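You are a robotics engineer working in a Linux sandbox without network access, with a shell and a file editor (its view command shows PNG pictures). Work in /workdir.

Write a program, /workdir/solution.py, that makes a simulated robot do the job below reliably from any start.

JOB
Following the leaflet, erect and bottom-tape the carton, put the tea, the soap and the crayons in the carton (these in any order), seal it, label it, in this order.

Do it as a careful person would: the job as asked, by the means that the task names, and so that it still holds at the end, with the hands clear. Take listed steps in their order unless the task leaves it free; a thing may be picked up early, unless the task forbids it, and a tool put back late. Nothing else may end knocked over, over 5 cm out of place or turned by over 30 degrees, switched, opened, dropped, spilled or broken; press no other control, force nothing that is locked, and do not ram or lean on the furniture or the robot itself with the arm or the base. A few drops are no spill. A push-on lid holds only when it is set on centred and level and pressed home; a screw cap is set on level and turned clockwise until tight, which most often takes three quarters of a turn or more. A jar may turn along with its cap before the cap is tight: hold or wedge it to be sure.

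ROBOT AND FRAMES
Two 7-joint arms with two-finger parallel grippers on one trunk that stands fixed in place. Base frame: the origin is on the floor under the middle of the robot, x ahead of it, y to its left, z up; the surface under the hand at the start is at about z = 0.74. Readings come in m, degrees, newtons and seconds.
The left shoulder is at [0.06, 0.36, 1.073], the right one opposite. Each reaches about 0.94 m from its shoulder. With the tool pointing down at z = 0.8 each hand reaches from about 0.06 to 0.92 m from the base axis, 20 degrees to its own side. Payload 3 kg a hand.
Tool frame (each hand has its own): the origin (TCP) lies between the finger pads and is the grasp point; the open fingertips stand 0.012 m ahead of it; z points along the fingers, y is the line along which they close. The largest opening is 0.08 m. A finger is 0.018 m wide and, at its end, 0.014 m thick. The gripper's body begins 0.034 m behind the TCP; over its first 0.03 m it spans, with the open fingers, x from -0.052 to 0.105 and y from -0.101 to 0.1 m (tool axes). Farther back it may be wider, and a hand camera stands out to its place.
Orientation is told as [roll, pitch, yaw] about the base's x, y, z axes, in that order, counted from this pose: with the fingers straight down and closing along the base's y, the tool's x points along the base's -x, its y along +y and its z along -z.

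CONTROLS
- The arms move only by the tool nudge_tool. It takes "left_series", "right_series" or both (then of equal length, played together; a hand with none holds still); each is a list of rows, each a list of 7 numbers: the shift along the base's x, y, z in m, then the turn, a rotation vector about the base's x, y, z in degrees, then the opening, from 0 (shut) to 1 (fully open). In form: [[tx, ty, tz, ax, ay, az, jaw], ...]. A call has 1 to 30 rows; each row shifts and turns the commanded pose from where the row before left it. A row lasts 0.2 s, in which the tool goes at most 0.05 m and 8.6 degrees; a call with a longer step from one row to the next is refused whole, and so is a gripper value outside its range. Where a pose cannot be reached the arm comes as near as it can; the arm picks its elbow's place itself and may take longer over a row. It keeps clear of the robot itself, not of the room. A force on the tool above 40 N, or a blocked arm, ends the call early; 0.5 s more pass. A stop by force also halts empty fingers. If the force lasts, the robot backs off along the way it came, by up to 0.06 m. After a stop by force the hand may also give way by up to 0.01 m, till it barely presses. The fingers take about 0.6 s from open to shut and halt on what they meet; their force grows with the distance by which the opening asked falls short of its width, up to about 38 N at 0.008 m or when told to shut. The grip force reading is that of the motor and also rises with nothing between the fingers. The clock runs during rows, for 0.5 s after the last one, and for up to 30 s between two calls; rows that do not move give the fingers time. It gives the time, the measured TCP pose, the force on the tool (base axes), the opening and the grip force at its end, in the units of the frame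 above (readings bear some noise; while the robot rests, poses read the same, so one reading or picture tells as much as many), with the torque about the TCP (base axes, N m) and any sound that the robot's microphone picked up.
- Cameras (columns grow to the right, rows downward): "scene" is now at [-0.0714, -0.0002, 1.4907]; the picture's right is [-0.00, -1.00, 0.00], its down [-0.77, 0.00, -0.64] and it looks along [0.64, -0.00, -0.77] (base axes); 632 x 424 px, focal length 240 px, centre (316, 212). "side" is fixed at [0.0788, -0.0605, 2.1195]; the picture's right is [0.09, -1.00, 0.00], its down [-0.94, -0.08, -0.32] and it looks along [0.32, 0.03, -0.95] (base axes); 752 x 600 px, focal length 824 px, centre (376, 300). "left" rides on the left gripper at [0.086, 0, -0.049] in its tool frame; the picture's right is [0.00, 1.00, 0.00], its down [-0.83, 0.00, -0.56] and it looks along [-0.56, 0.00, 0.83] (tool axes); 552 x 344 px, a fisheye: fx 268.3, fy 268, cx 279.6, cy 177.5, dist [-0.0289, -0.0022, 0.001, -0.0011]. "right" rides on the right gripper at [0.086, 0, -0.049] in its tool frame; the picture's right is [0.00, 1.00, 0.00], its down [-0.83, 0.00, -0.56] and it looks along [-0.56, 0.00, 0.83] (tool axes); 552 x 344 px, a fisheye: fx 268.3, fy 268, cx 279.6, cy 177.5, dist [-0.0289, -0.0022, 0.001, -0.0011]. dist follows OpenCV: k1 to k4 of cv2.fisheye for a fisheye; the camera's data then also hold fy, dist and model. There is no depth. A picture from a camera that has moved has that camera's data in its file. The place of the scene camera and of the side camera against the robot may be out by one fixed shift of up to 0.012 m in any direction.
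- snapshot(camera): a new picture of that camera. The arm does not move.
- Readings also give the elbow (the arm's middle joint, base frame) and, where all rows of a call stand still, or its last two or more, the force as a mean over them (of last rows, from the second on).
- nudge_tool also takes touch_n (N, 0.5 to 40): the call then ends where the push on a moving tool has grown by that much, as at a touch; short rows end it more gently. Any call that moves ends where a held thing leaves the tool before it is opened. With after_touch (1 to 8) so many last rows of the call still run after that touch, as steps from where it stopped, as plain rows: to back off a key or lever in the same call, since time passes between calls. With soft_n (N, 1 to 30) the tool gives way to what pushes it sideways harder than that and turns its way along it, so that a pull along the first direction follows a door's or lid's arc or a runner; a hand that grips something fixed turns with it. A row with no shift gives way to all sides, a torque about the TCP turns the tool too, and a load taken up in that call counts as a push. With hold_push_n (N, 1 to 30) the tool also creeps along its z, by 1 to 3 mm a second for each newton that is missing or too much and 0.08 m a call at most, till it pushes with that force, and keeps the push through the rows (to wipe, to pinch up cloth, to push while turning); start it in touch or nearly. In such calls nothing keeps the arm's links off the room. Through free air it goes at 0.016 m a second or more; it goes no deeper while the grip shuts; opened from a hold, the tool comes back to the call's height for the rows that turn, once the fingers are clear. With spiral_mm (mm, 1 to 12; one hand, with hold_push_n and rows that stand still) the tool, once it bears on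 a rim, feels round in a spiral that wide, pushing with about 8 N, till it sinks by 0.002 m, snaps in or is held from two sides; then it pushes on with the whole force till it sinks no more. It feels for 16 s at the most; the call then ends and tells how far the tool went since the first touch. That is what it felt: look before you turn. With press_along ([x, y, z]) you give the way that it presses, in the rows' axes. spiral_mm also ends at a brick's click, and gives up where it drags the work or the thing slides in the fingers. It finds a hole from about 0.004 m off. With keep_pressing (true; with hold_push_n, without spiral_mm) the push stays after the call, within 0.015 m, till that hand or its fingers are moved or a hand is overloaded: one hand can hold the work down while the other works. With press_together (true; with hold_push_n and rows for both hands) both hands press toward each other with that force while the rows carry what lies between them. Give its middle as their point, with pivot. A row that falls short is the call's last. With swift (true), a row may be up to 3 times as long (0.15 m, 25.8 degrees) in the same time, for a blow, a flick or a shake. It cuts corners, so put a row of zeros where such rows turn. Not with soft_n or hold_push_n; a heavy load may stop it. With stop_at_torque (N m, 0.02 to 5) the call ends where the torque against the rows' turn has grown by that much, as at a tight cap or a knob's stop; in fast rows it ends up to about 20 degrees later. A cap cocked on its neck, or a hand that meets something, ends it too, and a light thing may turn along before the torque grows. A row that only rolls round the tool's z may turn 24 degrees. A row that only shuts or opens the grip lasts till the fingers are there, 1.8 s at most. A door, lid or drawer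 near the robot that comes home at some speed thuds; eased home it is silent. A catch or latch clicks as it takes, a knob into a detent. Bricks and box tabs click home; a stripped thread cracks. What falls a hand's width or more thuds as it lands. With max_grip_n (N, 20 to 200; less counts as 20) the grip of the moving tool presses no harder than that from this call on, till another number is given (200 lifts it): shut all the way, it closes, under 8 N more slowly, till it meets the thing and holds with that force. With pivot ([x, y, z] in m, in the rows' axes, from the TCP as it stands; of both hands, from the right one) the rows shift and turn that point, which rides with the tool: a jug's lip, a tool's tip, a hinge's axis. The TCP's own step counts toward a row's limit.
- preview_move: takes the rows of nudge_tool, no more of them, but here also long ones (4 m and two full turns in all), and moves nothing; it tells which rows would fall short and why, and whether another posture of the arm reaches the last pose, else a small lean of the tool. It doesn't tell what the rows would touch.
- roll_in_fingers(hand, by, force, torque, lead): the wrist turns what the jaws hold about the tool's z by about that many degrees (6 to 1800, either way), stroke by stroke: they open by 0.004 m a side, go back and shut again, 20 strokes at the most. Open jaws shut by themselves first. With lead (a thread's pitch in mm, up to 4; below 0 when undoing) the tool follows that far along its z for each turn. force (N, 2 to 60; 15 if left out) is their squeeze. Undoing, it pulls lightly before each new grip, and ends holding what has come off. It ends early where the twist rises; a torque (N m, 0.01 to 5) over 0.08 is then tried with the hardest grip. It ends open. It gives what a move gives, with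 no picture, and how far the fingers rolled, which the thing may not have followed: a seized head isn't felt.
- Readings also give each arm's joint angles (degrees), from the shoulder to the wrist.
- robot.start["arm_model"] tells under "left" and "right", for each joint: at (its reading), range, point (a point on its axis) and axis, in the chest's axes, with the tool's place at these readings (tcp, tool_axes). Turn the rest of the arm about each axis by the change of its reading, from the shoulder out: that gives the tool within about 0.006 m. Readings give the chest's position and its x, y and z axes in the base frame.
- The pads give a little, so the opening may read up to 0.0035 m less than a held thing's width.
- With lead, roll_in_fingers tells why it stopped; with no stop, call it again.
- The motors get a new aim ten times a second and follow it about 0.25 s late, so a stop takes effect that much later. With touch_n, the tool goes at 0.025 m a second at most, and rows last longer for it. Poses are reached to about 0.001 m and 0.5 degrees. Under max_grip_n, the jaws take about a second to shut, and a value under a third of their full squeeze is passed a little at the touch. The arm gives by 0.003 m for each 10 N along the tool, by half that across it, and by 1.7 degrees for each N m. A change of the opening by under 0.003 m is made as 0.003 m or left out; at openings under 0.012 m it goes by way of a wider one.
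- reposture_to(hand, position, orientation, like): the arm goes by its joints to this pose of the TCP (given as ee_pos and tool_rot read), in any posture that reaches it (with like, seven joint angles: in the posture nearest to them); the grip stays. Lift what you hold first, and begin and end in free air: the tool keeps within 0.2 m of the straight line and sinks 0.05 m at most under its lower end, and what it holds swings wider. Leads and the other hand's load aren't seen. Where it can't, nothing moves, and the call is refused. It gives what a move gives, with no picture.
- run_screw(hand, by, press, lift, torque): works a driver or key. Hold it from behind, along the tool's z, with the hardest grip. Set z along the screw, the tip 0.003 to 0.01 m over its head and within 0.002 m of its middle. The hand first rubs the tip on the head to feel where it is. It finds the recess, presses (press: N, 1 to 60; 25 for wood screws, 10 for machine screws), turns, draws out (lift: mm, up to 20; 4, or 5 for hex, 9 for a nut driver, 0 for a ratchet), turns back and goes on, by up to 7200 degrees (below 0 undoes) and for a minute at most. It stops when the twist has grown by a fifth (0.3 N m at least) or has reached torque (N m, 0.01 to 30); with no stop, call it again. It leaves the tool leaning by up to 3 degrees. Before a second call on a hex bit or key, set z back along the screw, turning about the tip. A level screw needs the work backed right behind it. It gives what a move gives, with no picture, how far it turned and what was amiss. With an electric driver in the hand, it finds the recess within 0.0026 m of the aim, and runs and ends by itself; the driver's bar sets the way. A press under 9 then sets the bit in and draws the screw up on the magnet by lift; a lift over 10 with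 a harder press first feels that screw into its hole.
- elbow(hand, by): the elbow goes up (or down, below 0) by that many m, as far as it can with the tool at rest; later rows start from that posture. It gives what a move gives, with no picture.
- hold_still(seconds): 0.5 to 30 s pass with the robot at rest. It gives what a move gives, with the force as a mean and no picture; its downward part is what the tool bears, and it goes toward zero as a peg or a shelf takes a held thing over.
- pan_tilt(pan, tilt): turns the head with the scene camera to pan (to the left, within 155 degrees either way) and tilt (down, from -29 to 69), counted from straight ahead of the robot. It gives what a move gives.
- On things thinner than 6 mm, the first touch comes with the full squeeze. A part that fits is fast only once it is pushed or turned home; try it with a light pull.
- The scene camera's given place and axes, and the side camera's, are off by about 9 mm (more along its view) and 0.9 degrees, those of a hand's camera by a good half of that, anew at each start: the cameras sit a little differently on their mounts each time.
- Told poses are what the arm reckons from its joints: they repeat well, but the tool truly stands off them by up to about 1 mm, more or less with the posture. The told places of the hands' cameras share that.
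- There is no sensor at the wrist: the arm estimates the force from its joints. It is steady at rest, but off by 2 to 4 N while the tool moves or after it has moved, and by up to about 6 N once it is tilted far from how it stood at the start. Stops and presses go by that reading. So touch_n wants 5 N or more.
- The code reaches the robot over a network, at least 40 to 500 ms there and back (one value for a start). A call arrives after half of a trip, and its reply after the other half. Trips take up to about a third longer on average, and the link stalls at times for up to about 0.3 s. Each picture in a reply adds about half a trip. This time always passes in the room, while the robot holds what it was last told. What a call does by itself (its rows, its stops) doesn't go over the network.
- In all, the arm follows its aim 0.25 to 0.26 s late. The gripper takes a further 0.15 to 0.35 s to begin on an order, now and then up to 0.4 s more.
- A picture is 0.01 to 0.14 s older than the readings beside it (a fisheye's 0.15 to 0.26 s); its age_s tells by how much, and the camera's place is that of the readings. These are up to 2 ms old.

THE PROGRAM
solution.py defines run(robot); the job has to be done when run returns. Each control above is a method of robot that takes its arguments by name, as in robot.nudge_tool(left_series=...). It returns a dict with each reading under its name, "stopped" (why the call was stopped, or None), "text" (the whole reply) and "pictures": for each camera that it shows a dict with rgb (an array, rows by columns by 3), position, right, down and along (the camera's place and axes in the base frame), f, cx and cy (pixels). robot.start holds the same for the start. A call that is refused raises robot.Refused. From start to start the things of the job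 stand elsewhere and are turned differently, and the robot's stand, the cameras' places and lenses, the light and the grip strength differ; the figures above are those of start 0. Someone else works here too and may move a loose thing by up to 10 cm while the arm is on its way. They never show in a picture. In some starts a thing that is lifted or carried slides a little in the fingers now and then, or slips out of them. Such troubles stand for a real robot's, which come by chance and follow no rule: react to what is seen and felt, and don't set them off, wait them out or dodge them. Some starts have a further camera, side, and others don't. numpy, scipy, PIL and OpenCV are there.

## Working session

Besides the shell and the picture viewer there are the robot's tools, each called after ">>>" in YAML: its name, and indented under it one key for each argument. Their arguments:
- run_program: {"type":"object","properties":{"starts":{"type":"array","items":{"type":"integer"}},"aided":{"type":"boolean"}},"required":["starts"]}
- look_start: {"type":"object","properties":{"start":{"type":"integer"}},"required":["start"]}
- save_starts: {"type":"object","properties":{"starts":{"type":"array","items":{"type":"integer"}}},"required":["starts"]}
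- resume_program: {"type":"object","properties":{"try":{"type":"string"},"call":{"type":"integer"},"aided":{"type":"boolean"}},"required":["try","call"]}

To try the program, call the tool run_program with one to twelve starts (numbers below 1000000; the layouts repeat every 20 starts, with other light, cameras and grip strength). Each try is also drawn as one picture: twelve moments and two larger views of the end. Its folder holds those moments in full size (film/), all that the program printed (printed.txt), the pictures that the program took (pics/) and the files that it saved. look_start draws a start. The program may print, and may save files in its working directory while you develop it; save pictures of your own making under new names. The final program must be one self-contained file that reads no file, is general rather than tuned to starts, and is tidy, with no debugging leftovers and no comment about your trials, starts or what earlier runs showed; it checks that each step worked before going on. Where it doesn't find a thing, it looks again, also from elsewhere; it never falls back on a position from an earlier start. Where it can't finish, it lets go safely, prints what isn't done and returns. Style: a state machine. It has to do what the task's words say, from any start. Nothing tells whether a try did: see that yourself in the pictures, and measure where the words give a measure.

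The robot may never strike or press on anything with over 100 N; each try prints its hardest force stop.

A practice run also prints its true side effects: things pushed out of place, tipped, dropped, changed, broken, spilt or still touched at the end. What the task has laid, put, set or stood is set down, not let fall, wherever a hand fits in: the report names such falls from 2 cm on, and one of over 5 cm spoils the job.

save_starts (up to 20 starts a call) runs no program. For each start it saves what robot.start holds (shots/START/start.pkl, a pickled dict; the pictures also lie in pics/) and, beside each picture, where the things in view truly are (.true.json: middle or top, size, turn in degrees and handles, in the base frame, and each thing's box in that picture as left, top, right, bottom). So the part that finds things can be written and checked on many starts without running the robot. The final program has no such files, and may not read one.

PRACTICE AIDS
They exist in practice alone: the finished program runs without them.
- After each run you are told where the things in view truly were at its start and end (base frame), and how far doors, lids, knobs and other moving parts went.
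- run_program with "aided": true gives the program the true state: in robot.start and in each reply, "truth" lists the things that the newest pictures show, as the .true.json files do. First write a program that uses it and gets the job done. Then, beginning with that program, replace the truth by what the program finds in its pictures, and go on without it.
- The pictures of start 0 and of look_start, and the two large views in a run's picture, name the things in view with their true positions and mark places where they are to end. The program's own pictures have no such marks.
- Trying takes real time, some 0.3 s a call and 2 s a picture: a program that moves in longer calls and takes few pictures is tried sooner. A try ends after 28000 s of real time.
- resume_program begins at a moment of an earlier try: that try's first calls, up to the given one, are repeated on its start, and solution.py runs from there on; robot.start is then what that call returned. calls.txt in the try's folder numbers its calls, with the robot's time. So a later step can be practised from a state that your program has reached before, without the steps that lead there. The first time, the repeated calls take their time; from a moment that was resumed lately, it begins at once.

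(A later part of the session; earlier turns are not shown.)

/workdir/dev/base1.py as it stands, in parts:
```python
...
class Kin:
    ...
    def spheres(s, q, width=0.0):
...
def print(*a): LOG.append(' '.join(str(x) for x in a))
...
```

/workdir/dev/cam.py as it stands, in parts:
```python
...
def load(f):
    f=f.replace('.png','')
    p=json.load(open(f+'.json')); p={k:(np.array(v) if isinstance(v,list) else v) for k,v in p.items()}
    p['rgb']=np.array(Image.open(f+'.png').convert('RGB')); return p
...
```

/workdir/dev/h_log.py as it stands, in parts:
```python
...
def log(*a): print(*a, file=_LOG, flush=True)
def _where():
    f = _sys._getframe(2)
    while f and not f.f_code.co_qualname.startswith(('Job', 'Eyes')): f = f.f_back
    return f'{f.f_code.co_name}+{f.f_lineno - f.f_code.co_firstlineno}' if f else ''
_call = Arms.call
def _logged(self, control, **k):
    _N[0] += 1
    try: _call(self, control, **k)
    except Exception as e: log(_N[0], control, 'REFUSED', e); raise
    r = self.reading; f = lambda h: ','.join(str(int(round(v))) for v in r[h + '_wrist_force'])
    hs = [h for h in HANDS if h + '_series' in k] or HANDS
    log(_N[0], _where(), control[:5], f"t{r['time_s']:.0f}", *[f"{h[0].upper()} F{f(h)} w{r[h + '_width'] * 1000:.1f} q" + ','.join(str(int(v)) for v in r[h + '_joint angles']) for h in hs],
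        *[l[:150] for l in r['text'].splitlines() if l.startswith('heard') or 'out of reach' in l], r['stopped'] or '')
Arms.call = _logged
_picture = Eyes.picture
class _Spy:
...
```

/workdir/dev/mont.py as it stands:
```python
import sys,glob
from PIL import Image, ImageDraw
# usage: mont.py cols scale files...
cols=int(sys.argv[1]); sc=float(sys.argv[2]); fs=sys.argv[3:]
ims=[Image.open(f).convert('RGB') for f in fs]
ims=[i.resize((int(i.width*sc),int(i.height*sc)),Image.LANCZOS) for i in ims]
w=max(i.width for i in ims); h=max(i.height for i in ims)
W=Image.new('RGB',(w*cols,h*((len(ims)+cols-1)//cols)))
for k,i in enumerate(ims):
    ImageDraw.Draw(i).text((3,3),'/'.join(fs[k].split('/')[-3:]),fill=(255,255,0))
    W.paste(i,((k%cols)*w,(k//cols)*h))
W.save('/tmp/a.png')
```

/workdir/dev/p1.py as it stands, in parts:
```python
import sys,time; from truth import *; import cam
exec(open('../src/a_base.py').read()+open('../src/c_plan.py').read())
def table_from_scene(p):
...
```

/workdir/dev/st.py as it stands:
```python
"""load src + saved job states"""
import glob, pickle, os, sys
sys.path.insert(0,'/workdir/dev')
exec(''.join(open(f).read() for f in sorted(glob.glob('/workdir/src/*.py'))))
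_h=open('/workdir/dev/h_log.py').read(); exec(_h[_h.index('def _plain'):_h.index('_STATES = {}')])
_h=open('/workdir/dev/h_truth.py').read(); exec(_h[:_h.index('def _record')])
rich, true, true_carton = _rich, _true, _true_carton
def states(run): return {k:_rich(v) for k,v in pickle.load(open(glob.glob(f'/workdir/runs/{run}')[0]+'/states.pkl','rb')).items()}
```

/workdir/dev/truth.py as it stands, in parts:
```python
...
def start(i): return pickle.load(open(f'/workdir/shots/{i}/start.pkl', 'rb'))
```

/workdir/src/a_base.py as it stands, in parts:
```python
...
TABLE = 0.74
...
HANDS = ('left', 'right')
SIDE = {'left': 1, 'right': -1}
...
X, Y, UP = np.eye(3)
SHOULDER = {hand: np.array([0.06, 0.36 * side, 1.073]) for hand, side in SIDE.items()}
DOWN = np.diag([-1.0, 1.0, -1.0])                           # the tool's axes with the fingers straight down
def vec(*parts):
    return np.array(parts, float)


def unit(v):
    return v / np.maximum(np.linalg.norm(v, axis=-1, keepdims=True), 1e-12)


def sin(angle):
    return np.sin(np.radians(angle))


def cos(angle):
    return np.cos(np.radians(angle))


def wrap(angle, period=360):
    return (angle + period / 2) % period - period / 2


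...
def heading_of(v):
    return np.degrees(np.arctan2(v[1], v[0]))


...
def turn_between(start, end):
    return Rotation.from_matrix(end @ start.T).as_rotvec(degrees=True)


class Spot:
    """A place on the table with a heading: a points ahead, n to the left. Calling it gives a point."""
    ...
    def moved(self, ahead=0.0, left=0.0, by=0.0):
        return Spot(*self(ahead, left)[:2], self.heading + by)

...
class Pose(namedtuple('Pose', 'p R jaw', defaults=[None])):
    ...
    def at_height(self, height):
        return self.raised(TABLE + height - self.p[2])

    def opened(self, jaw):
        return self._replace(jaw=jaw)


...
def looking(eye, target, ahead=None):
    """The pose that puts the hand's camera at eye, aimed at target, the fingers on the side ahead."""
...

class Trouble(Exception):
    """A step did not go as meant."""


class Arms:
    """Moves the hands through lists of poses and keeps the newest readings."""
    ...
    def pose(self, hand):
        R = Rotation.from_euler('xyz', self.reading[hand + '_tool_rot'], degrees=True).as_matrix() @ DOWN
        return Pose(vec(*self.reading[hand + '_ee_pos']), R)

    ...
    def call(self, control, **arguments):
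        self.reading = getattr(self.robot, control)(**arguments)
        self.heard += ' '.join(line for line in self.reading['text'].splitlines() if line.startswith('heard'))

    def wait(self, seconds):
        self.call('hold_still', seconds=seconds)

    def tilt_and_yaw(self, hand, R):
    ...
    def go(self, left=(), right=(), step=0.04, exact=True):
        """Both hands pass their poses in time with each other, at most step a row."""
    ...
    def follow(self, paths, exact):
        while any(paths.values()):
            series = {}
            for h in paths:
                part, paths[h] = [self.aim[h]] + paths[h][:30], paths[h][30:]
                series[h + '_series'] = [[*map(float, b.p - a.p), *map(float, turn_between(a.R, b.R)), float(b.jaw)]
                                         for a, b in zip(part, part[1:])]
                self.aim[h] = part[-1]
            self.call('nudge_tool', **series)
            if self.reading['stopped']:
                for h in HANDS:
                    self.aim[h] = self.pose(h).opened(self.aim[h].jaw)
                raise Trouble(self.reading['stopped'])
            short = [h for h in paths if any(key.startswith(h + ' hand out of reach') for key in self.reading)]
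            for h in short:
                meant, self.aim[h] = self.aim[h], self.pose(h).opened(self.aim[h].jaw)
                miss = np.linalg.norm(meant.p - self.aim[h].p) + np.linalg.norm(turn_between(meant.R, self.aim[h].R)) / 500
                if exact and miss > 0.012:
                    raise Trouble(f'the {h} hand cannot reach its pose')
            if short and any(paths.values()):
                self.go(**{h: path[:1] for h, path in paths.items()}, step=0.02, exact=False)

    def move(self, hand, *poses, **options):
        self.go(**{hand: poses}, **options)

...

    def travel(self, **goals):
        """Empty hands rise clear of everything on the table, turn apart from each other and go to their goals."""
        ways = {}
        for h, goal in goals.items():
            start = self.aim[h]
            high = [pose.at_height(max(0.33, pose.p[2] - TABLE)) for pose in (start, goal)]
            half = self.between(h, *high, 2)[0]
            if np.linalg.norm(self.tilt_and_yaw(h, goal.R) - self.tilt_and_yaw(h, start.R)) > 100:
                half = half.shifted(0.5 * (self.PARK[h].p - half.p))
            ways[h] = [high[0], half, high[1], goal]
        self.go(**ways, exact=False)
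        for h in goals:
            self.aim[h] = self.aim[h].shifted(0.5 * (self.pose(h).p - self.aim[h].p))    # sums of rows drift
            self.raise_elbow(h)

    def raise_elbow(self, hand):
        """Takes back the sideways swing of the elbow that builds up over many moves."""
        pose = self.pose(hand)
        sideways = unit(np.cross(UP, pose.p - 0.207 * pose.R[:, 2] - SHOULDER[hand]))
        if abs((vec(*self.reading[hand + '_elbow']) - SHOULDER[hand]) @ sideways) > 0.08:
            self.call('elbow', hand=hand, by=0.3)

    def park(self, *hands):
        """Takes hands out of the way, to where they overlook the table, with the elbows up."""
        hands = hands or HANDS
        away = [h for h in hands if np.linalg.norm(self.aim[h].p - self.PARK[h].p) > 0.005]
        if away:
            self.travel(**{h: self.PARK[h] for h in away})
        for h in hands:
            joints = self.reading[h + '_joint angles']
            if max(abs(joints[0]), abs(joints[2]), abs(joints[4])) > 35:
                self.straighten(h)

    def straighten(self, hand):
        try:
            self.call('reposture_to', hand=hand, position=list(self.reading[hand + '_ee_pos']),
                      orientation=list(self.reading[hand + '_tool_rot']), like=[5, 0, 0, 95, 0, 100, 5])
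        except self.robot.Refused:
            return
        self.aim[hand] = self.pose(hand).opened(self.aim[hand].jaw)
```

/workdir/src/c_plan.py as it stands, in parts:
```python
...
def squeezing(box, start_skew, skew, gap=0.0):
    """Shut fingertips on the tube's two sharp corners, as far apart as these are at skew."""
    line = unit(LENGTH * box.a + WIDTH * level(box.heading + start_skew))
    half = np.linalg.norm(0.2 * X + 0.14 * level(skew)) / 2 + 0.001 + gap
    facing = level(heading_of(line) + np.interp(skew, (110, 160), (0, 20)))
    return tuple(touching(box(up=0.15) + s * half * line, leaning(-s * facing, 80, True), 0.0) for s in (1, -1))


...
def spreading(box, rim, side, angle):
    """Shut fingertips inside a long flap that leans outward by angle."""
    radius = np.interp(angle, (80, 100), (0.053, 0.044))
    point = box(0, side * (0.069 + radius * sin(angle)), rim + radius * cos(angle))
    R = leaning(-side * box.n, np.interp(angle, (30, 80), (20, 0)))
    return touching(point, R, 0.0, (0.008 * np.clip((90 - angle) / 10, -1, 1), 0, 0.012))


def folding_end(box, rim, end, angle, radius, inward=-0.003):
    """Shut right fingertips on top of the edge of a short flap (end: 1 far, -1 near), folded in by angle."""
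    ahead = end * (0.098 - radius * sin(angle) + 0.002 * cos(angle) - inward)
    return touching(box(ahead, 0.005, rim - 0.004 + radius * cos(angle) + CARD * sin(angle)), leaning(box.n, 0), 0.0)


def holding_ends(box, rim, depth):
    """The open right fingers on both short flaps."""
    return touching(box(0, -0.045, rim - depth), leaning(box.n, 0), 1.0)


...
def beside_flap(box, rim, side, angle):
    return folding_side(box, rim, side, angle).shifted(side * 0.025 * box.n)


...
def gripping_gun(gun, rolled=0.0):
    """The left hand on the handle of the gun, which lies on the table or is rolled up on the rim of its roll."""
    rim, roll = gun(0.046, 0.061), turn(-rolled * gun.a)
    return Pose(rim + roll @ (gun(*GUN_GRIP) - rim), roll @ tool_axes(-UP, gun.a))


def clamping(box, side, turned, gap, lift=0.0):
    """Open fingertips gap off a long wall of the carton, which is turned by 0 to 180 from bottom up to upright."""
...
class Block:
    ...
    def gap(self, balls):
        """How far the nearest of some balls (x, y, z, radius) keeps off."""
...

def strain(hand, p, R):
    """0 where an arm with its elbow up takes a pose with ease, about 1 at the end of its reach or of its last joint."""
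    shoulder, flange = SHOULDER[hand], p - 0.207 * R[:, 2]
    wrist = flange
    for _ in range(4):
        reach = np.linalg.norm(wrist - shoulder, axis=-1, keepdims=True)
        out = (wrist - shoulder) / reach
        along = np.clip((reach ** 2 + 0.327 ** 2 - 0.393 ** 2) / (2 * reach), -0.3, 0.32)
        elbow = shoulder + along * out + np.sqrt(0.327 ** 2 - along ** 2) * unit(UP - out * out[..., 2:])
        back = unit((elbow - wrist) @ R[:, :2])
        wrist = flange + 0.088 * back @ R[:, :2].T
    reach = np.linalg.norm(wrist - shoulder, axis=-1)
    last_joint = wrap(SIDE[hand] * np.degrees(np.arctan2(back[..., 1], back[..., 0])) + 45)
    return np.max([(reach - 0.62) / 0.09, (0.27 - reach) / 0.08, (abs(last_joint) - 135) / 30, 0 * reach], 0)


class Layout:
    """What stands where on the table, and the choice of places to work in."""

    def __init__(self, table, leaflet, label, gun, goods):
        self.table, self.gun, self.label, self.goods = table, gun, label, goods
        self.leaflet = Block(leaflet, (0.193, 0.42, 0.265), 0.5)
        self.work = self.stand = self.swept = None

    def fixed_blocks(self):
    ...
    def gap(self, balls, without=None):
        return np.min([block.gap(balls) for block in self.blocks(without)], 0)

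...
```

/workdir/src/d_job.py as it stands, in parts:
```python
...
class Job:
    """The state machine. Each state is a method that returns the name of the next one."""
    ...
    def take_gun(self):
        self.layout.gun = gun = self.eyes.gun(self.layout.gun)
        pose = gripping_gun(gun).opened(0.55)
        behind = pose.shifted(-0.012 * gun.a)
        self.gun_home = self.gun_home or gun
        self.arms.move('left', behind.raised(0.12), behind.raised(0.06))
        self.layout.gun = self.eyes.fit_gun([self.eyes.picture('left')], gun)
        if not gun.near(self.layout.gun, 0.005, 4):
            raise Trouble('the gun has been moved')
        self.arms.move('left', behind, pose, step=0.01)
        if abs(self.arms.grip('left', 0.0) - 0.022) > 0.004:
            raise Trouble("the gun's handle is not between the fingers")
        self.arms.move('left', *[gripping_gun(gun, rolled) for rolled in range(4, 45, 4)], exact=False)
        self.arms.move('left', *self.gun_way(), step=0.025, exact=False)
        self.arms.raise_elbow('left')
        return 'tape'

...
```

```bash
cd /workdir; head -c 900 runs/064_start24/calls.txt; echo; python3 -c "
import pickle; s=pickle.load(open('shots/0/start.pkl','rb')); m=s['arm_model']['right']
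for k,v in m.items(): print(k,v)"; Q=1 bash L 064_start35 130 204 | grep -v "see " | sed -E 's/ F[-0-9,]+ w[-0-9.]+//g; s/out of reach.*//' | cut -c1-120 | grep -v "tape+1[06]\|tape+24"
```

```text
1 2.3 s nudge_tool
2 2.6 s snapshot
3 3.0 s snapshot
4 5.9 s nudge_tool
5 6.2 s snapshot
6 6.6 s snapshot
7 9.9 s nudge_tool
8 10.2 s snapshot
9 10.6 s snapshot
10 14.3 s nudge_tool
11 14.6 s snapshot
12 15.0 s snapshot
13 17.6 s nudge_tool
14 17.9 s snapshot
15 18.3 s snapshot
16 26.2 s nudge_tool
17 26.5 s snapshot
18 29.3 s nudge_tool
19 29.6 s snapshot
20 31.3 s nudge_tool
21 33.2 s nudge_tool
22 37.0 s nudge_tool
23 38.1 s nudge_tool
24 39.5 s nudge_tool
25 40.9 s nudge_tool
26 44.9 s nudge_tool
27 45.2 s snapshot
28 47.8 s nudge_tool
29 48.0 s snapshot
30 49.8 s nudge_tool
31 52.0 s nudge_tool
32 57.6 s nudge_tool
33 58.8 s nudge_tool
34 60.0 s nudge_tool
35 61.4 s nudge_tool
36 66.6 s nudge_tool
37 66.8 s snapshot
38 67.2 s snapshot
39 72.1 s nudge_tool
40 76.9 s nudge_tool
41 78.9 s nudge_tool
42 85.1 s nudge_tool
43 86.2 s nudge_tool
44 90.8 s nudge_tool
45 91.1 s snapshot
46 91
at [5.19, 6.53, 3.96, 118.03, -0.6, 55.42, 9.27]
range [[-164.0, 164.0], [-99.0, 99.0], [-164.0, 164.0], [6.0, 174.0], [-164.0, 164.0], [-33.0, 179.0], [-209.0, 119.0]]
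point [[0.06, -0.36, 0.0], [0.06, -0.36, 0.0], [0.0958, -0.3567, 0.314], [0.1767, -0.3437, 0.3046], [0.535, -0.2849, 0.1548], [0.535, -0.2849, 0.1548], [0.6219, -0.2705, 0.0479]]
axis [[0.0, 0.0, 1.0], [-0.0905, 0.9959, 0.0], [0.1132, 0.0103, 0.9935], [-0.1586, 0.9873, 0.0079], [0.8126, 0.135, -0.567], [-0.1644, 0.9864, -0.0007], [0.0007, -0.0006, -1.0]]
slides [False, False, False, False, False, False, False]
tcp [0.6219, -0.2706, -0.0521]
tool_axes [[-1.0, -0.0034, -0.0007], [-0.0034, 1.0, -0.0006], [0.0007, -0.0006, -1.0]]
/workdir/runs/064_start35
131 fold_ends+9 t263 L q7,-15,-27,116,-1,95,-18 R q30,3,5,124,0,51,-54 
132 fold_ends+10 t270 R q32,0,7,138,0,41,-50 
133 fold_ends+10 t272 R q33,2,7,139,0,37,-49 
134 fold_ends+11 t274 R q32,5,7,139,-1,34,-49 
135 fold_ends+12 t276 R q31,0,7,133,0,46,-51 
136 pictures_from+3 t280 L q36,-44,8,152,10,60,-16 R q27,-57,4,158,9,68,-28 
== fold_ends @138
== fold_sides @138
139 fold_sides+4 t287 L q33,-21,-18,161,90,63,40 R q34,-19,3,142,1,56,-54 
140 fold_sides+4 t288 L q33,-2,-20,159,97,70,23 R q34,-13,4,147,1,46,-54 
141 fold_sides+5 t290 R q33,-3,4,151,0,32,-53 
142 fold_sides+10 t297 L q45,3,-5,145,112,45,32 
143 fold_sides+10 t298 L q45,4,-5,145,113,46,31 
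144 fold_sides+8 t304 R q14,-30,-15,153,55,69,22 
145 fold_sides+8 t307 R q16,0,-23,155,75,79,24 
146 fold_sides+10 t314 R q29,-2,-5,154,94,55,31 
147 fold_sides+10 t315 R q29,-1,-5,153,95,55,30 
148 fold_sides+11 hold_ t324 L q45,4,-5,145,113,46,31 R q29,-1,-5,153,95,55,30 
149 fold_sides+12 t325 L q40,-5,-8,153,107,53,32 R q24,-9,-11,157,86,64,34 
150 pictures_from+3 t332 L q41,-44,5,152,6,60,-12 R q29,-58,2,159,7,68,-27 
== take_gun @152
153 pictures_from+3 t336 L q6,-3,-22,140,-2,54,-1 
155 take_gun+5 t343 L q15,9,-26,152,14,18,-191 
157 take_gun+9 t345 L q0,21,-9,148,19,11,-196 
158 take_gun+10 t346 L q0,21,-9,148,19,10,-196 
159 take_gun+12 t349 L q-98,43,60,140,2,37,-208 
160 take_gun+13 t355 L q-89,57,112,146,60,33,-129 
161 take_gun+14 elbow t357 L q-148,16,158,144,92,77,-139 R q29,-58,2,159,7,68,-27 left hand 
== tape @161
163 pictures_from+3 t361 R q36,22,-18,64,36,105,-108 
165 tape+9 t364 R q42,3,-13,127,32,65,-129 
170 roll+1 t374 L q-80,24,136,166,142,53,-181 
171 roll+1 t377 L q-85,33,143,163,141,41,-187 heard: rip, rip 
172 roll+1 t379 L q-84,37,144,161,142,36,-183 
178 roll+1 t386 L q-85,30,139,161,136,44,-191 heard: rip 
179 tape+20 t390 R q30,-29,-13,164,19,39,-86 
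180 roll+1 t397 L q-77,-5,106,134,113,73,-114 heard: rip, rip, rip, rip 
181 roll+1 t399 L q-96,-27,115,122,121,90,-94 heard: rip, rip 
182 tape+23 t401 R q42,-27,0,164,28,32,-70 
186 roll+1 t411 L q-115,-42,129,108,127,96,-54 heard: rip 
187 roll+1 t412 L q-116,-44,131,108,127,97,-57 heard: rip 
188 roll+1 t417 L q-101,-30,121,123,123,93,-89 heard: snap 
189 roll+1 t420 L q-70,0,98,126,107,67,-119 
190 tape+28 t421 R q42,-27,0,164,28,32,-70 
== return_gun @190
191 return_gun+3 t428 L q-110,31,81,147,-17,35,-180 
192 return_gun+3 t429 L q-72,18,52,148,-36,24,-155 
193 return_gun+4 t431 L q-58,28,34,144,-54,18,-141 
194 return_gun+5 t432 L q-58,28,34,144,-54,19,-142 
195 return_gun+6 t433 L q-58,26,34,146,-55,17,-141 
196 pictures_from+3 t439 L q-28,-82,47,146,59,99,-56 R q22,-61,7,160,13,71,-32 
197 pictures_from+3 elbow t442 L q37,-45,10,152,10,60,-14 R q22,-61,7,160,13,71,-32 left hand 
== turn_over @199
200 turn_over+7 t446 L q128,-71,-98,152,63,-16,-147 R q112,-31,-101,158,73,24,-153 
201 turn_over+7 elbow t449 L q135,-55,-128,152,-60,-16,-36 R q112,-31,-101,158,73,24,-153 left hand 
202 turn_over+7 elbow t451 L q135,-55,-127,152,-60,-16,-36 R q152,-7,-138,156,88,48,-158 right hand 
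203 turn_over+8 t453 L q141,-54,-128,151,-56,-18,-36 R q147,-9,-130,155,90,44,-158 
204 turn_over+9 t460 L q111,-98,-111,156,-1,3,-14 R q131,-18,-131,153,82,77,-68 
```

```bash
cd /workdir/dev; cat > k3.py <<'EOF'
from st import *; import kin as K; from truth import start
S=states('064_start35'); j,aim,_=S[199]
k={h:K.Kin(start(15),h) for h in HANDS}; q={'left':vec(37,-45,10,152,10,60,-14),'right':vec(22,-61,7,160,13,71,-32)}
A=Arms.__new__(Arms); A.aim=aim; A.raise_elbow=lambda h:None; A.pose=lambda h:A.aim[h]
def follow(paths,exact):
    for i in range(len(paths['left'])):
        for h in HANDS: q[h],e=k[h].ik(q[h],*paths[h][i][:2])
        print(i,*[np.round(q[h]).astype(int) for h in HANDS],round(K.gap(*[k[h].spheres(q[h],0.08) for h in HANDS]),3))
A.follow=follow
A.travel(**{h:clamping(j['carton'].box,s,0,0.02) for h,s in SIDE.items()})
EOF
python3 k3.py; cd ..; for s in 20 21 24 28 31 33; do grep "turn_over+7" runs/064_start$s/log.txt | sed -E 's/ F[-0-9,]+ w[-0-9.]+//g; s/out of reach.*//'; done
```

```text
0 [ 38 -45  10 152  10  61 -15] [ 23 -62   8 160  13  71 -32] 0.167
1 [ 39 -45   7 154  12  57 -19] [ 24 -60   5 161  15  68 -36] 0.176
2 [ 41 -44   4 155  14  53 -24] [ 25 -59   2 162  16  65 -41] 0.185
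3 [ 43 -43   1 156  16  49 -29] [ 27 -57  -1 163  18  62 -45] 0.194
4 [ 45 -42  -2 157  19  45 -35] [ 29 -56  -5 163  19  59 -50] 0.204
5 [ 48 -41  -6 158  22  41 -41] [ 31 -54  -8 164  21  56 -55] 0.205
6 [ 51 -39 -10 159  25  38 -48] [ 33 -52 -12 164  23  53 -61] 0.204
7 [ 54 -38 -14 159  28  34 -55] [ 36 -51 -16 164  26  50 -67] 0.203
8 [ 59 -37 -19 159  33  31 -62] [ 39 -49 -20 164  28  48 -73] 0.202
9 [ 64 -36 -25 159  37  28 -71] [ 42 -47 -25 164  31  46 -79] 0.2
10 [ 69 -36 -31 159  42  26 -79] [ 46 -46 -29 164  34  44 -86] 0.198
11 [ 76 -36 -38 158  47  24 -89] [ 50 -45 -35 163  37  42 -93] 0.196
12 [ 82 -37 -45 157  51  22 -98] [  54  -43  -40  162   40   41 -101] 0.193
13 [  90  -35  -53  158   58   18 -107] [  58  -40  -45  164   44   37 -107] 0.193
14 [ 100  -35  -63  157   65   14 -118] [  64  -37  -51  165   49   34 -115] 0.193
15 [ 111  -38  -74  156   72   10 -129] [  73  -33  -60  164   55   31 -124] 0.194
16 [ 121  -44  -85  154   78    4 -142] [  84  -30  -71  163   62   29 -135] 0.193
17 [ 127  -56  -93  150   86   -5 -158] [  98  -28  -86  161   69   28 -145] 0.193
18 [ 129  -76  -97  149   76  -21 -161] [ 112  -32 -101  158   73   25 -153] 0.193
162 turn_over+7 nudge t402 L q48,14,-22,145,103,52,-152 R q42,13,-28,147,90,59,-154 
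171 turn_over+7 nudge t394 L q130,-71,-103,160,34,-22,-120 R q97,-51,-99,168,33,8,-128 
172 turn_over+7 elbow t396 L q150,-46,-136,155,-58,-29,-31 R q97,-51,-99,168,34,8,-128 left hand 
173 turn_over+7 elbow t398 L q150,-46,-136,155,-58,-29,-31 R q112,-11,-101,162,84,42,-160 right hand 
172 turn_over+7 nudge t429 L q26,19,-29,138,73,69,-155 R q38,21,0,131,111,39,-148 
175 turn_over+7 nudge t394 L q6,18,-14,136,56,71,-157 R q47,19,2,133,143,30,-161 
181 turn_over+7 nudge t404 L q-56,64,63,152,-29,0,-70 R q59,10,-43,153,97,57,-156 
182 turn_over+7 elbow t407 L q-31,25,58,144,88,30,-154 R q59,10,-42,153,97,57,-156 left hand 
187 turn_over+7 nudge t456 L q18,18,-11,136,78,60,-151 R q24,19,3,134,101,44,-149 
```

```bash
cd /workdir; python3 - <<'EOF'
s=open('src/a_base.py').read()
s=s.replace('''class Trouble(Exception):''','''def posture(hand, p, R):
    """The seven joint angles with which an arm, its elbow up, takes a pose (or many places p)."""
    upper, lower = 0.3266, 0.3928                   # shoulder to elbow to wrist
    flange = p - 0.207 * R[:, 2] - SHOULDER[hand]
    forearm = flange * (1, 1, 0)
    for _ in range(6):
        back = -unit(forearm @ R[:, :2])
        wrist = flange + 0.088 * back @ R[:, :2].T
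        out, reach = unit(wrist * (1, 1, 0)), np.clip(np.linalg.norm(wrist, axis=-1), 0.1, 0.719)
        slope = acos(unit(wrist)[..., 2])
        lean = slope - acos((reach ** 2 + upper ** 2 - lower ** 2) / (2 * reach * upper)) - 14.6
        pitch = slope + acos((reach ** 2 + lower ** 2 - upper ** 2) / (2 * reach * lower)) + 12.1
        forearm, under = (sin(angle)[..., None] * out + cos(angle)[..., None] * UP for angle in (pitch, pitch + 90))
    mirror = -SIDE[hand]
    return np.stack([mirror * heading_of(out), lean, 0 * lean, pitch - lean,
                     mirror * np.degrees(np.arctan2(np.cross(forearm, under) @ R[:, 2], under @ R[:, 2])),
                     acos(forearm @ R[:, 2]), wrap(45 - mirror * heading_of(back)) - 45], -1)


def strain(hand, p, R):
    """0 where an arm takes a pose with ease, about 1 where one of its joints comes to its end."""
    _, _, _, elbow, twist, bend, last = np.moveaxis(posture(hand, p, R), -1, 0)
    return np.max([(90 - elbow) / 45, (elbow - 158) / 14, (abs(twist) - 125) / 35 * np.minimum(bend / 20, 1),
                   (abs(last + 45) - 135) / 30, 0 * elbow], 0)


class Trouble(Exception):''')
s=s.replace('''def wrap(angle''','''def acos(value):
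    return np.degrees(np.arccos(np.clip(value, -1, 1)))


def wrap(angle''')
s=s.replace("np.arctan2(v[1], v[0])","np.arctan2(v[..., 1], v[..., 0])")
s=s.replace('''                if exact and miss > 0.012:''','''                if miss > (0.012 if exact else 0.1):''')
s=s.replace('''            if short and any(paths.values()):
                self.go(**{h: path[:1] for h, path in paths.items()}, step=0.02, exact=False)
''','''            if short and any(paths.values()):
                return self.go(**paths, exact=exact)
''')
a=s.index('    def travel(self')
s=s[:a]+'''    def travel(self, **goals):
        """Empty hands rise clear of everything on the table, swing over their goals and come down to them."""
        low = {h: [self.aloft(self.aim[h])] for h in goals if self.aim[h].p[2] < TABLE + 0.31}
        if low:
            self.go(**low, exact=False)
        later = [h for h in goals if not self.swing(h, self.aloft(goals[h]))]
        for h in later:
            if not self.swing(h, self.aloft(goals[h])):
                self.move(h, self.aloft(goals[h]), exact=False)
                self.straighten(h)
        self.go(**{h: [goal] for h, goal in goals.items()})

    @staticmethod
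    def aloft(pose):
        return pose.at_height(max(0.33, pose.p[2] - TABLE))

    def swing(self, hand, pose):
        """Goes to a pose by the joints and so sheds the crooked posture that builds up over rows. Tells whether it could."""
        joints = posture(hand, pose.p, pose.R)
        if np.linalg.norm(pose.p - self.aim[hand].p) < 0.03 and abs(joints - self.reading[hand + '_joint angles']).max() < 15:
            return True
        try:
            self.call('reposture_to', hand=hand, position=pose.p.tolist(), like=joints.tolist(),
                      orientation=Rotation.from_matrix(pose.R @ DOWN).as_euler('xyz', degrees=True).tolist())
        except self.robot.Refused:
            return False
        self.aim[hand] = self.pose(hand).opened(self.aim[hand].jaw)
        if self.reading['stopped']:
            raise Trouble(self.reading['stopped'])
        return True

    def straighten(self, hand):
        self.call('elbow', hand=hand, by=0.3)
        self.swing(hand, self.aim[hand])

    def park(self, *hands):
        """Takes hands out of the way, to where they overlook the table."""
        away = [h for h in hands or HANDS if np.linalg.norm(self.aim[h].p - self.PARK[h].p) > 0.005]
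        if away:
            self.travel(**{h: self.PARK[h] for h in away})
'''
open('src/a_base.py','w').write(s)
s=open('src/c_plan.py').read()
a=s.index('def strain('); b=s.index('class Layout')
s=s[:a]+s[b:]
open('src/c_plan.py','w').write(s)
s=open('src/d_job.py').read()
s=s.replace("self.arms.raise_elbow('left')","self.arms.straighten('left')")
open('src/d_job.py','w').write(s)
EOF
cat > dev/x7.py <<'EOF'
def survey(self):
    arms = self.arms; box = Spot(0.41, -0.05, 0)
    spot = box
    look = {h: looking(spot(-0.15, SIDE[h] * 0.22, 0.42), spot(0.02, -SIDE[h] * 0.03, 0.13)) for h in HANDS}
    gun = Spot(0.5, 0.48, 12)
    for name, goals in (('park', Arms.PARK), ('look', look), ('clamp', {h: clamping(box, s, 0, 0.02) for h, s in SIDE.items()}), ('look', look), 
                  ('beside', dict(left=beside_flap(box, 0.172, 1, -55), right=holding_ends(box, 0.172, -0.06))), ('beside', dict(right=beside_flap(box, 0.172, -1, -55))), ('look', look),
                  ('spread', {h: spreading(box, 0.172, s, -12) for h, s in SIDE.items()}), ('look', look), ('squeeze', dict(zip(HANDS, squeezing(box.moved(by=72), 36, 36, 0.03)))), ('look', look),
                  ('gun', dict(left=gripping_gun(gun).opened(0.55))), ('look', look), ('ends', dict(left=Arms.PARK['left'], right=folding_end(box, 0.172, -1, 0, 0.068)))):
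        log('==', name, *[np.round(posture(h, *Arms.aloft(p)[:2])).astype(int) for h, p in goals.items()])
        arms.travel(**{h: Arms.aloft(p) for h, p in goals.items()})
        log('   miss', *[(np.round(1000 * (arms.pose(h).p - arms.aim[h].p), 1), np.round(turn_between(arms.aim[h].R, arms.pose(h).R), 1)) for h in goals])
Job.survey = survey
EOF
./B truth extra=dev/x7.py
```

```text
(no output)
```

>>> run_program:
  starts: [0]
  aided: true

```text
start 0: the program ran to its end; ended at 91 s after 40 calls; force stops 0; side effects: none; picture: runs/065_start0/film.png
truly, at the start (base frame, m): tea middle [0.581, -0.371, 0.77], turned 52.0 degrees; carton inside top [0.425, 0.201, 0.813], turned -102.0 degrees; soap middle [0.509, -0.199, 0.757], turned 20.0 degrees; crayons middle [0.409, -0.327, 0.754], turned -161.0 degrees; return waybill middle [0.69, -0.245, 0.815], turned -68.0 degrees; label feeder middle [0.714, -0.235, 0.777], turned -68.0 degrees; carton left top flap middle [0.556, 0.205, 0.748], turned to 0.0 degrees (shut 90.0, open 0.0); carton left wall middle [0.475, 0.221, 0.748], turned to 2.0 degrees (shut 90.0, open 0.0); carton front top flap middle [0.553, 0.174, 0.742], turned to 0.0 degrees (shut 90.0, open 0.0); carton back top flap middle [0.525, 0.037, 0.751], turned to 0.0 degrees (shut 90.0, open 0.0); carton back wall middle [0.44, 0.055, 0.751], turned to 178.0 degrees (shut 90.0, open 0.0); carton left bottom flap middle [0.394, 0.238, 0.748], turned to 0.0 degrees (shut 90.0, open 0.0); carton front bottom flap middle [0.384, 0.21, 0.742], turned to 0.0 degrees (shut 90.0, open 0.0); carton right top flap middle [0.515, 0.009, 0.744], turned to -0.0 degrees (shut 90.0, open 0.0); carton right wall middle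 [0.434, 0.025, 0.744], turned to 2.0 degrees (shut 90.0, open 0.0); carton back bottom flap middle [0.356, 0.073, 0.751], turned to 0.0 degrees (shut 90.0, open 0.0)
truly, at the end (base frame, m): tea middle [0.581, -0.371, 0.77], turned 52.0 degrees; carton inside top [0.425, 0.201, 0.813], turned -102.0 degrees; soap middle [0.509, -0.199, 0.757], turned 20.0 degrees; crayons middle [0.409, -0.327, 0.754], turned -161.0 degrees; return waybill middle [0.69, -0.245, 0.815], turned -68.0 degrees; carton back bottom flap middle [0.356, 0.073, 0.751], turned to 0.0 degrees (shut 90.0, open 0.0); carton right wall middle [0.434, 0.025, 0.744], turned to 2.0 degrees (shut 90.0, open 0.0); carton back wall middle [0.44, 0.055, 0.751], turned to 178.0 degrees (shut 90.0, open 0.0); carton right top flap middle [0.515, 0.009, 0.744], turned to -0.0 degrees (shut 90.0, open 0.0); carton back top flap middle [0.525, 0.037, 0.751], turned to 0.0 degrees (shut 90.0, open 0.0); carton front bottom flap middle [0.384, 0.21, 0.742], turned to 0.0 degrees (shut 90.0, open 0.0); red tape gun middle [0.545, 0.414, 0.769], turned 2.0 degrees; carton left bottom flap middle [0.394, 0.238, 0.748], turned to 0.0 degrees (shut 90.0, open 0.0)
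truly, parts that move: carton left top flap turns from 90 (shut) to 0 (open) degrees: 0 at the start, 0 to 0 on the way, 0 at the end; carton left wall turns from 90 (shut) to 0 (open) degrees: 2 at the start, 2 to 2 on the way, 2 at the end; carton front top flap turns from 90 (shut) to 0 (open) degrees: 0 at the start, 0 to 0 on the way, 0 at the end; carton back top flap turns from 90 (shut) to 0 (open) degrees: 0 at the start, 0 to 0 on the way, 0 at the end; carton back wall turns from 90 (shut) to 0 (open) degrees: 178 at the start, 178 to 178 on the way, 178 at the end; carton left bottom flap turns from 90 (shut) to 0 (open) degrees: 0 at the start, 0 to 0 on the way, 0 at the end; carton front bottom flap turns from 90 (shut) to 0 (open) degrees: 0 at the start, 0 to 0 on the way, 0 at the end; carton right top flap turns from 90 (shut) to 0 (open) degrees: -0 at the start, -0 to -0 on the way, -0 at the end
```

```bash
cd /workdir; Q=1 bash L 065 | sed -E 's/ F[-0-9,]+ w[-0-9.]+//g; s/survey\+[0-9]+//; s/array//g; s/ +/ /g'
```

```text
/workdir/runs/065_start0
== survey @0
== park [-23 -14 0 117 4 95 -25] [ 2 -21 0 124 11 92 -1]
1 run+3 t1 L q17,-8,4,128,0,59,21 R q5,3,4,114,0,62,9 
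2 run+3 repos t3 L q-22,-13,0,116,4,95,-24 R q5,3,4,114,0,62,9 
3 run+3 repos t5 L q-22,-13,0,116,4,95,-24 R q2,-20,0,123,11,91,0 
4 run+3 t6 L q-21,-14,0,116,4,95,-24 R q2,-20,0,123,11,91,0 
 miss (([ 0. , -0.7, -0.1]), ([-0. , -0.2, -0. ])) (([-0.1, 0. , -0.5]), ([0. , 0.1, 0.1]))
== look [ 46 -42 0 151 2 59 -11] [ 31 -56 0 158 5 67 -27]
5 run+3 repos t9 L q46,-41,0,151,2,58,-10 R q2,-20,0,123,11,91,0 
6 run+3 repos t11 L q46,-41,0,151,2,58,-10 R q30,-55,0,158,5,66,-26 
7 run+3 t12 L q46,-41,0,151,2,58,-10 R q30,-55,0,158,5,66,-27 
 miss (([ 0.3, -0.2, -0.7]), ([-0.1, 0.2, 0. ])) (([ 0.4, -0.2, -0.9]), ([-0. , 0.5, 0.3]))
== clamp [ 30 -22 0 151 75 47 -114] [ 12 -28 0 156 66 61 -118]
8 run+3 repos t15 L q29,-21,0,150,75,47,-114 R q30,-55,0,158,5,66,-27 
9 run+3 repos t18 L q29,-21,0,150,75,47,-114 R q12,-28,-1,155,65,60,-117 
10 run+3 t19 L q29,-21,0,150,75,47,-114 R q12,-28,-1,155,65,60,-117 
 miss (([ 0. , -0.2, 0.1]), ([-0.1, 0.1, -0.2])) (([0.1, 0.1, 0.1]), ([-0.1, 0.1, -0. ]))
== look [ 46 -42 0 151 2 59 -11] [ 31 -56 0 158 5 67 -27]
11 run+3 repos t23 L q46,-42,0,151,2,58,-10 R q12,-28,-1,155,65,60,-117 
12 run+3 repos t26 L q46,-42,0,151,2,58,-10 R q30,-55,0,158,5,66,-26 
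13 run+3 t27 L q46,-41,0,150,2,59,-10 R q30,-55,0,158,5,66,-26 
 miss (([ 0.1, -0.3, 0.8]), ([0.1, 0.2, 0.2])) (([ 0.3, -0.2, -0.1]), ([ 0.1, 0.1, -0.1]))
== beside [ 12 -21 0 156 88 72 46] [ 37 -19 0 139 0 60 -53]
14 run+3 repos t30 L q12,-20,0,156,88,71,46 R q30,-55,0,158,5,66,-26 
15 run+3 repos t32 L q12,-20,0,156,88,71,46 R q38,-18,-1,138,0,59,-52 
16 run+3 t34 L q12,-20,0,156,88,71,45 R q38,-18,-1,138,0,59,-52 
 miss (([ 0. , -0.1, -0.2]), ([-0.3, 0. , 0. ])) (([ 0.6, -0.2, 0.1]), ([ 0. , -0.1, 0.2]))
== beside [ -8 -21 0 156 75 85 44]
17 run+3 repos t37 L q12,-20,0,156,88,71,45 R q-8,-20,0,156,74,85,44 
18 run+3 t38 R q-8,-21,0,156,74,85,44 
 miss (([-0.1, 0.2, 0.2]), ([-0.2, 0. , -0.2]))
== look [ 46 -42 0 151 2 59 -11] [ 31 -56 0 158 5 67 -27]
19 run+3 repos t41 L q46,-41,0,151,1,58,-10 R q-8,-21,0,156,74,85,44 
20 run+3 repos t44 L q46,-41,0,151,2,58,-10 R q30,-55,0,158,5,66,-26 
21 run+3 t46 L q46,-41,0,151,2,59,-11 R q30,-55,0,158,5,66,-26 
 miss (([-0.7, 0.2, 0.1]), ([ 0.1, 0.2, -0.2])) (([ 0.7, -0.1, 0.2]), ([ 0.1, -0.2, -0.1]))
== spread [ 42 -14 0 138 21 44 -62] [ 31 -25 0 147 23 49 -73]
22 run+3 repos t48 L q41,-14,0,138,21,44,-62 R q30,-55,0,158,5,66,-26 
23 run+3 repos t50 L q41,-14,0,138,21,44,-62 R q31,-24,0,147,22,48,-73 
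24 run+3 t52 L q41,-13,0,138,21,44,-62 R q31,-24,0,147,22,48,-72 
 miss (([ 0.5, -0.2, -0.1]), ([ 0.1, 0.1, -0. ])) (([ 0.1, 0.1, -0.1]), ([ 0.1, -0.2, 0. ]))
== look [ 46 -42 0 151 2 59 -11] [ 31 -56 0 158 5 67 -27]
25 run+3 repos t54 L q46,-42,0,151,1,58,-10 R q31,-24,0,147,22,48,-72 
26 run+3 repos t56 L q46,-42,0,151,1,58,-10 R q30,-55,0,158,5,66,-26 
27 run+3 t57 L q46,-41,0,151,2,59,-10 R q30,-55,0,158,5,67,-26 
 miss (([-0. , -0.2, -0.1]), ([-0. , 0.2, -0.2])) (([-0.1, -0.1, -0. ]), ([-0.2, 0.2, 0.1]))
== squeeze [ 2 -16 0 153 82 84 42] [-17 -21 0 159 73 92 41]
28 run+3 repos t60 L q2,-15,0,153,82,83,42 R q30,-55,0,158,5,66,-26 
29 run+3 repos t63 L q2,-15,0,153,82,83,42 R q-16,-21,-1,158,72,91,41 
30 run+3 t64 L q2,-15,0,153,82,83,42 R q-16,-21,-1,158,72,91,41 
 miss (([ 0.2, -0. , -0.3]), ([-0.3, -0. , 0. ])) (([0.2, 0. , 0.7]), ([ 0.1, -0.4, -0.1]))
== look [ 46 -42 0 151 2 59 -11] [ 31 -56 0 158 5 67 -27]
31 run+3 repos t67 L q46,-41,0,151,2,59,-10 R q-16,-21,-1,158,72,91,41 
32 run+3 repos t70 L q46,-41,0,151,2,59,-10 R q30,-55,0,158,5,66,-26 
33 run+3 t71 L q46,-41,0,151,2,59,-10 R q30,-56,0,158,5,66,-26 
 miss (([-0.1, 0.2, -0.1]), ([ 0.1, 0.1, -0. ])) (([ 0.2, -0.1, 0.1]), ([-0. , -0.4, 0.1]))
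== gun [ -13 -20 0 140 0 60 -181]
34 run+3 repos t76 L q-12,-20,-1,140,0,59,-180 R q30,-56,0,158,5,66,-26 
35 run+3 t78 L q-12,-20,-1,140,0,59,-180 
 miss (([-0.9, -0.5, 0.2]), ([0.1, 0. , 0. ]))
== look [ 46 -42 0 151 2 59 -11] [ 31 -56 0 158 5 67 -27]
36 run+3 repos t83 L q46,-42,0,151,2,58,-10 R q30,-56,0,158,5,66,-26 
37 run+3 t84 L q46,-41,0,151,2,59,-10 R q30,-56,0,158,5,66,-26 
 miss (([-0.1, -0. , 0.4]), ([-0. , 0.4, 0.2])) (([ 0.2, -0.1, -0. ]), ([-0.1, -0.4, 0.1]))
== ends [-23 -14 0 117 4 95 -25] [ 52 -26 0 145 0 61 -38]
38 run+3 repos t87 L q-21,-13,0,116,4,95,-24 R q30,-55,0,158,5,66,-26 
39 run+3 repos t89 L q-21,-13,0,116,4,95,-24 R q50,-25,1,145,0,60,-38 
40 run+3 t91 L q-21,-14,0,116,4,95,-24 R q50,-25,0,145,0,60,-38 
 miss (([-0.2, -0.2, -0.1]), ([0.1, 0. , 0. ])) (([ 0.4, -0.4, 0. ]), ([ 0.4, 0.1, -0.1]))
real 48 cpu 1
```

```bash
cd /workdir; python3 - <<'EOF'
s=open('src/a_base.py').read()
s=s.replace('''        self.aim[hand] = self.pose(hand).opened(self.aim[hand].jaw)
        if self.reading['stopped']:
            raise Trouble(self.reading['stopped'])
        return True
''','''        self.aim[hand] = pose.opened(self.aim[hand].jaw)
        return True
''')
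s=s.replace('''            if self.reading['stopped']:
                for h in HANDS:
                    self.aim[h] = self.pose(h).opened(self.aim[h].jaw)
                raise Trouble(self.reading['stopped'])
''','')
s=s.replace('''if line.startswith('heard'))
''','''if line.startswith('heard'))
        if self.reading['stopped']:
            self.aim = {h: self.pose(h).opened(self.aim[h].jaw) for h in HANDS}
            raise Trouble(self.reading['stopped'])
''')
open('src/a_base.py','w').write(s)
s=open('dev/h_log.py').read()
s=s.replace("""    try: _call(self, control, **k)
    except Exception as e: log(_N[0], control, 'REFUSED', e); raise
""","""    err = None
    try: _call(self, control, **k)
    except Trouble as e: err = e
    except Exception as e: log(_N[0], _where(), control, 'REFUSED', e); raise
""").replace("r['stopped'] or '')\n","r['stopped'] or '')\n    if err: raise err\n")
open('dev/h_log.py','w').write(s)
EOF
./B truth extra=dev/x7.py; ls runs/064_start20/film; python3 dev/mont.py 2 1 $(ls runs/064_start20/film/*end* 2>/dev/null || ls runs/064_start20/film/* | tail -2); bash L 064_start33 | grep -A1 "lay_out+1[23]\|see flat" | grep "lay_out+1[23]\|see flat"; for s in 20 21 22 24 26 28 31 35; do echo $s $(bash L 064_start$s | grep "lay_out+12\|see flat" | sed -E 's/see flat//; s/.*L F/F/; s/ w.*//'); done
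```

```text
00_0s.png
01_35s.png
02_67s.png
03_93s.png
04_125s.png
05_165s.png
06_220s.png
07_290s.png
08_364s.png
09_456s.png
10_598s.png
11_708s.png
   see flat (0.634, 0.313) heading 93.4
45 lay_out+12 t90 L F-4,1,17 w80.0 
46 lay_out+13 t96 L F2,2,20 w80.0 
47 lay_out+13 t98 L F-2,2,21 w80.0 
   see flat (0.504, 0.143) heading -106.8
56 lay_out+12 t118 L F-6,4,20 w80.0 
57 lay_out+13 t121 L F-1,0,18 w79.8 
   see flat (0.511, 0.148) heading -93.4
20 (0.454, 0.123) heading -101.9 F-5,6,20 (0.450, -0.041) heading -91.7
21 (0.438, 0.063) heading -104.9 F-2,4,17 (0.390, 0.019) heading -92.7
22 (0.496, 0.209) heading -131.7 F-6,4,18 (0.471, 0.170) heading -91.0
24 (0.629, 0.390) heading 0.7 F-7,0,18 (0.512, 0.140) heading -88.7
26 (0.409, 0.149) heading -111.3 F-2,3,18 (0.380, 0.149) heading -95.7
28 (0.555, 0.350) heading -2.7 F-7,2,21 (0.462, 0.229) heading -88.0
31 (0.506, 0.352) heading -124.2 F-6,2,21 (0.461, 0.189) heading -92.4
35 (0.470, 0.202) heading -141.0 F-5,-1,19 (0.425, 0.070) heading -101.5 F-4,5,19 (0.430, 0.067) heading -98.4 F-5,5,19 (0.431, 0.069) heading -95.4
```

View /tmp/a.png

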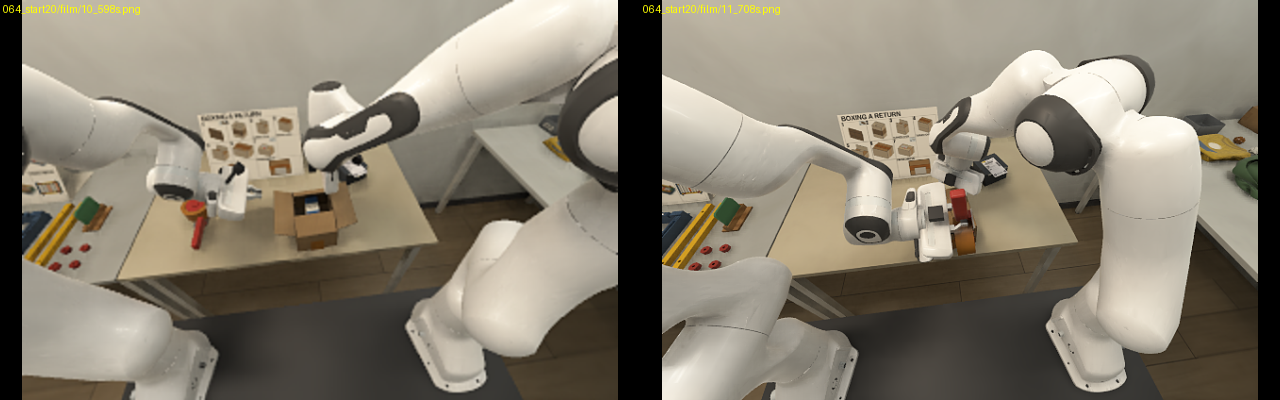

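>>> run_program:
  starts: [0]

```text
start 0: the program ran to its end; ended at 93 s after 40 calls; force stops 0; side effects: none; picture: runs/066_start0/film.png
truly, at the start (base frame, m): tea middle [0.581, -0.371, 0.77], turned 52.0 degrees; carton inside top [0.425, 0.201, 0.813], turned -102.0 degrees; soap middle [0.509, -0.199, 0.757], turned 20.0 degrees; crayons middle [0.409, -0.327, 0.754], turned -161.0 degrees; return waybill middle [0.69, -0.245, 0.815], turned -68.0 degrees; label feeder middle [0.714, -0.235, 0.777], turned -68.0 degrees; carton left top flap middle [0.556, 0.205, 0.748], turned to 0.0 degrees (shut 90.0, open 0.0); carton left wall middle [0.475, 0.221, 0.748], turned to 2.0 degrees (shut 90.0, open 0.0); carton front top flap middle [0.553, 0.174, 0.742], turned to 0.0 degrees (shut 90.0, open 0.0); carton back top flap middle [0.525, 0.037, 0.751], turned to 0.0 degrees (shut 90.0, open 0.0); carton back wall middle [0.44, 0.055, 0.751], turned to 178.0 degrees (shut 90.0, open 0.0); carton left bottom flap middle [0.394, 0.238, 0.748], turned to 0.0 degrees (shut 90.0, open 0.0); carton front bottom flap middle [0.384, 0.21, 0.742], turned to 0.0 degrees (shut 90.0, open 0.0); carton right top flap middle [0.515, 0.009, 0.744], turned to -0.0 degrees (shut 90.0, open 0.0); carton right wall middle [0.434, 0.025, 0.744], turned to 2.0 degrees (shut 90.0, open 0.0); carton back bottom flap middle [0.356, 0.073, 0.751], turned to 0.0 degrees (shut 90.0, open 0.0)
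truly, at the end (base frame, m): tea middle [0.581, -0.371, 0.77], turned 52.0 degrees; carton inside top [0.425, 0.201, 0.813], turned -102.0 degrees; soap middle [0.509, -0.199, 0.757], turned 20.0 degrees; crayons middle [0.409, -0.327, 0.754], turned -161.0 degrees; return waybill middle [0.69, -0.245, 0.815], turned -68.0 degrees; carton back bottom flap middle [0.356, 0.073, 0.751], turned to 0.0 degrees (shut 90.0, open 0.0); carton right wall middle [0.434, 0.025, 0.744], turned to 2.0 degrees (shut 90.0, open 0.0); carton back wall middle [0.44, 0.055, 0.751], turned to 178.0 degrees (shut 90.0, open 0.0); carton back top flap middle [0.525, 0.037, 0.751], turned to 0.0 degrees (shut 90.0, open 0.0); carton front bottom flap middle [0.384, 0.21, 0.742], turned to 0.0 degrees (shut 90.0, open 0.0); red tape gun middle [0.545, 0.414, 0.769], turned 2.0 degrees; carton left bottom flap middle [0.394, 0.238, 0.748], turned to 0.0 degrees (shut 90.0, open 0.0)
truly, parts that move: carton left top flap turns from 90 (shut) to 0 (open) degrees: 0 at the start, 0 to 0 on the way, 0 at the end; carton left wall turns from 90 (shut) to 0 (open) degrees: 2 at the start, 2 to 2 on the way, 2 at the end; carton front top flap turns from 90 (shut) to 0 (open) degrees: 0 at the start, 0 to 0 on the way, 0 at the end; carton back top flap turns from 90 (shut) to 0 (open) degrees: 0 at the start, 0 to 0 on the way, 0 at the end; carton back wall turns from 90 (shut) to 0 (open) degrees: 178 at the start, 178 to 178 on the way, 178 at the end; carton left bottom flap turns from 90 (shut) to 0 (open) degrees: 0 at the start, 0 to 0 on the way, 0 at the end; carton front bottom flap turns from 90 (shut) to 0 (open) degrees: 0 at the start, 0 to 0 on the way, 0 at the end; carton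 right top flap turns from 90 (shut) to 0 (open) degrees: -0 at the start, -0 to -0 on the way, -0 at the end
```

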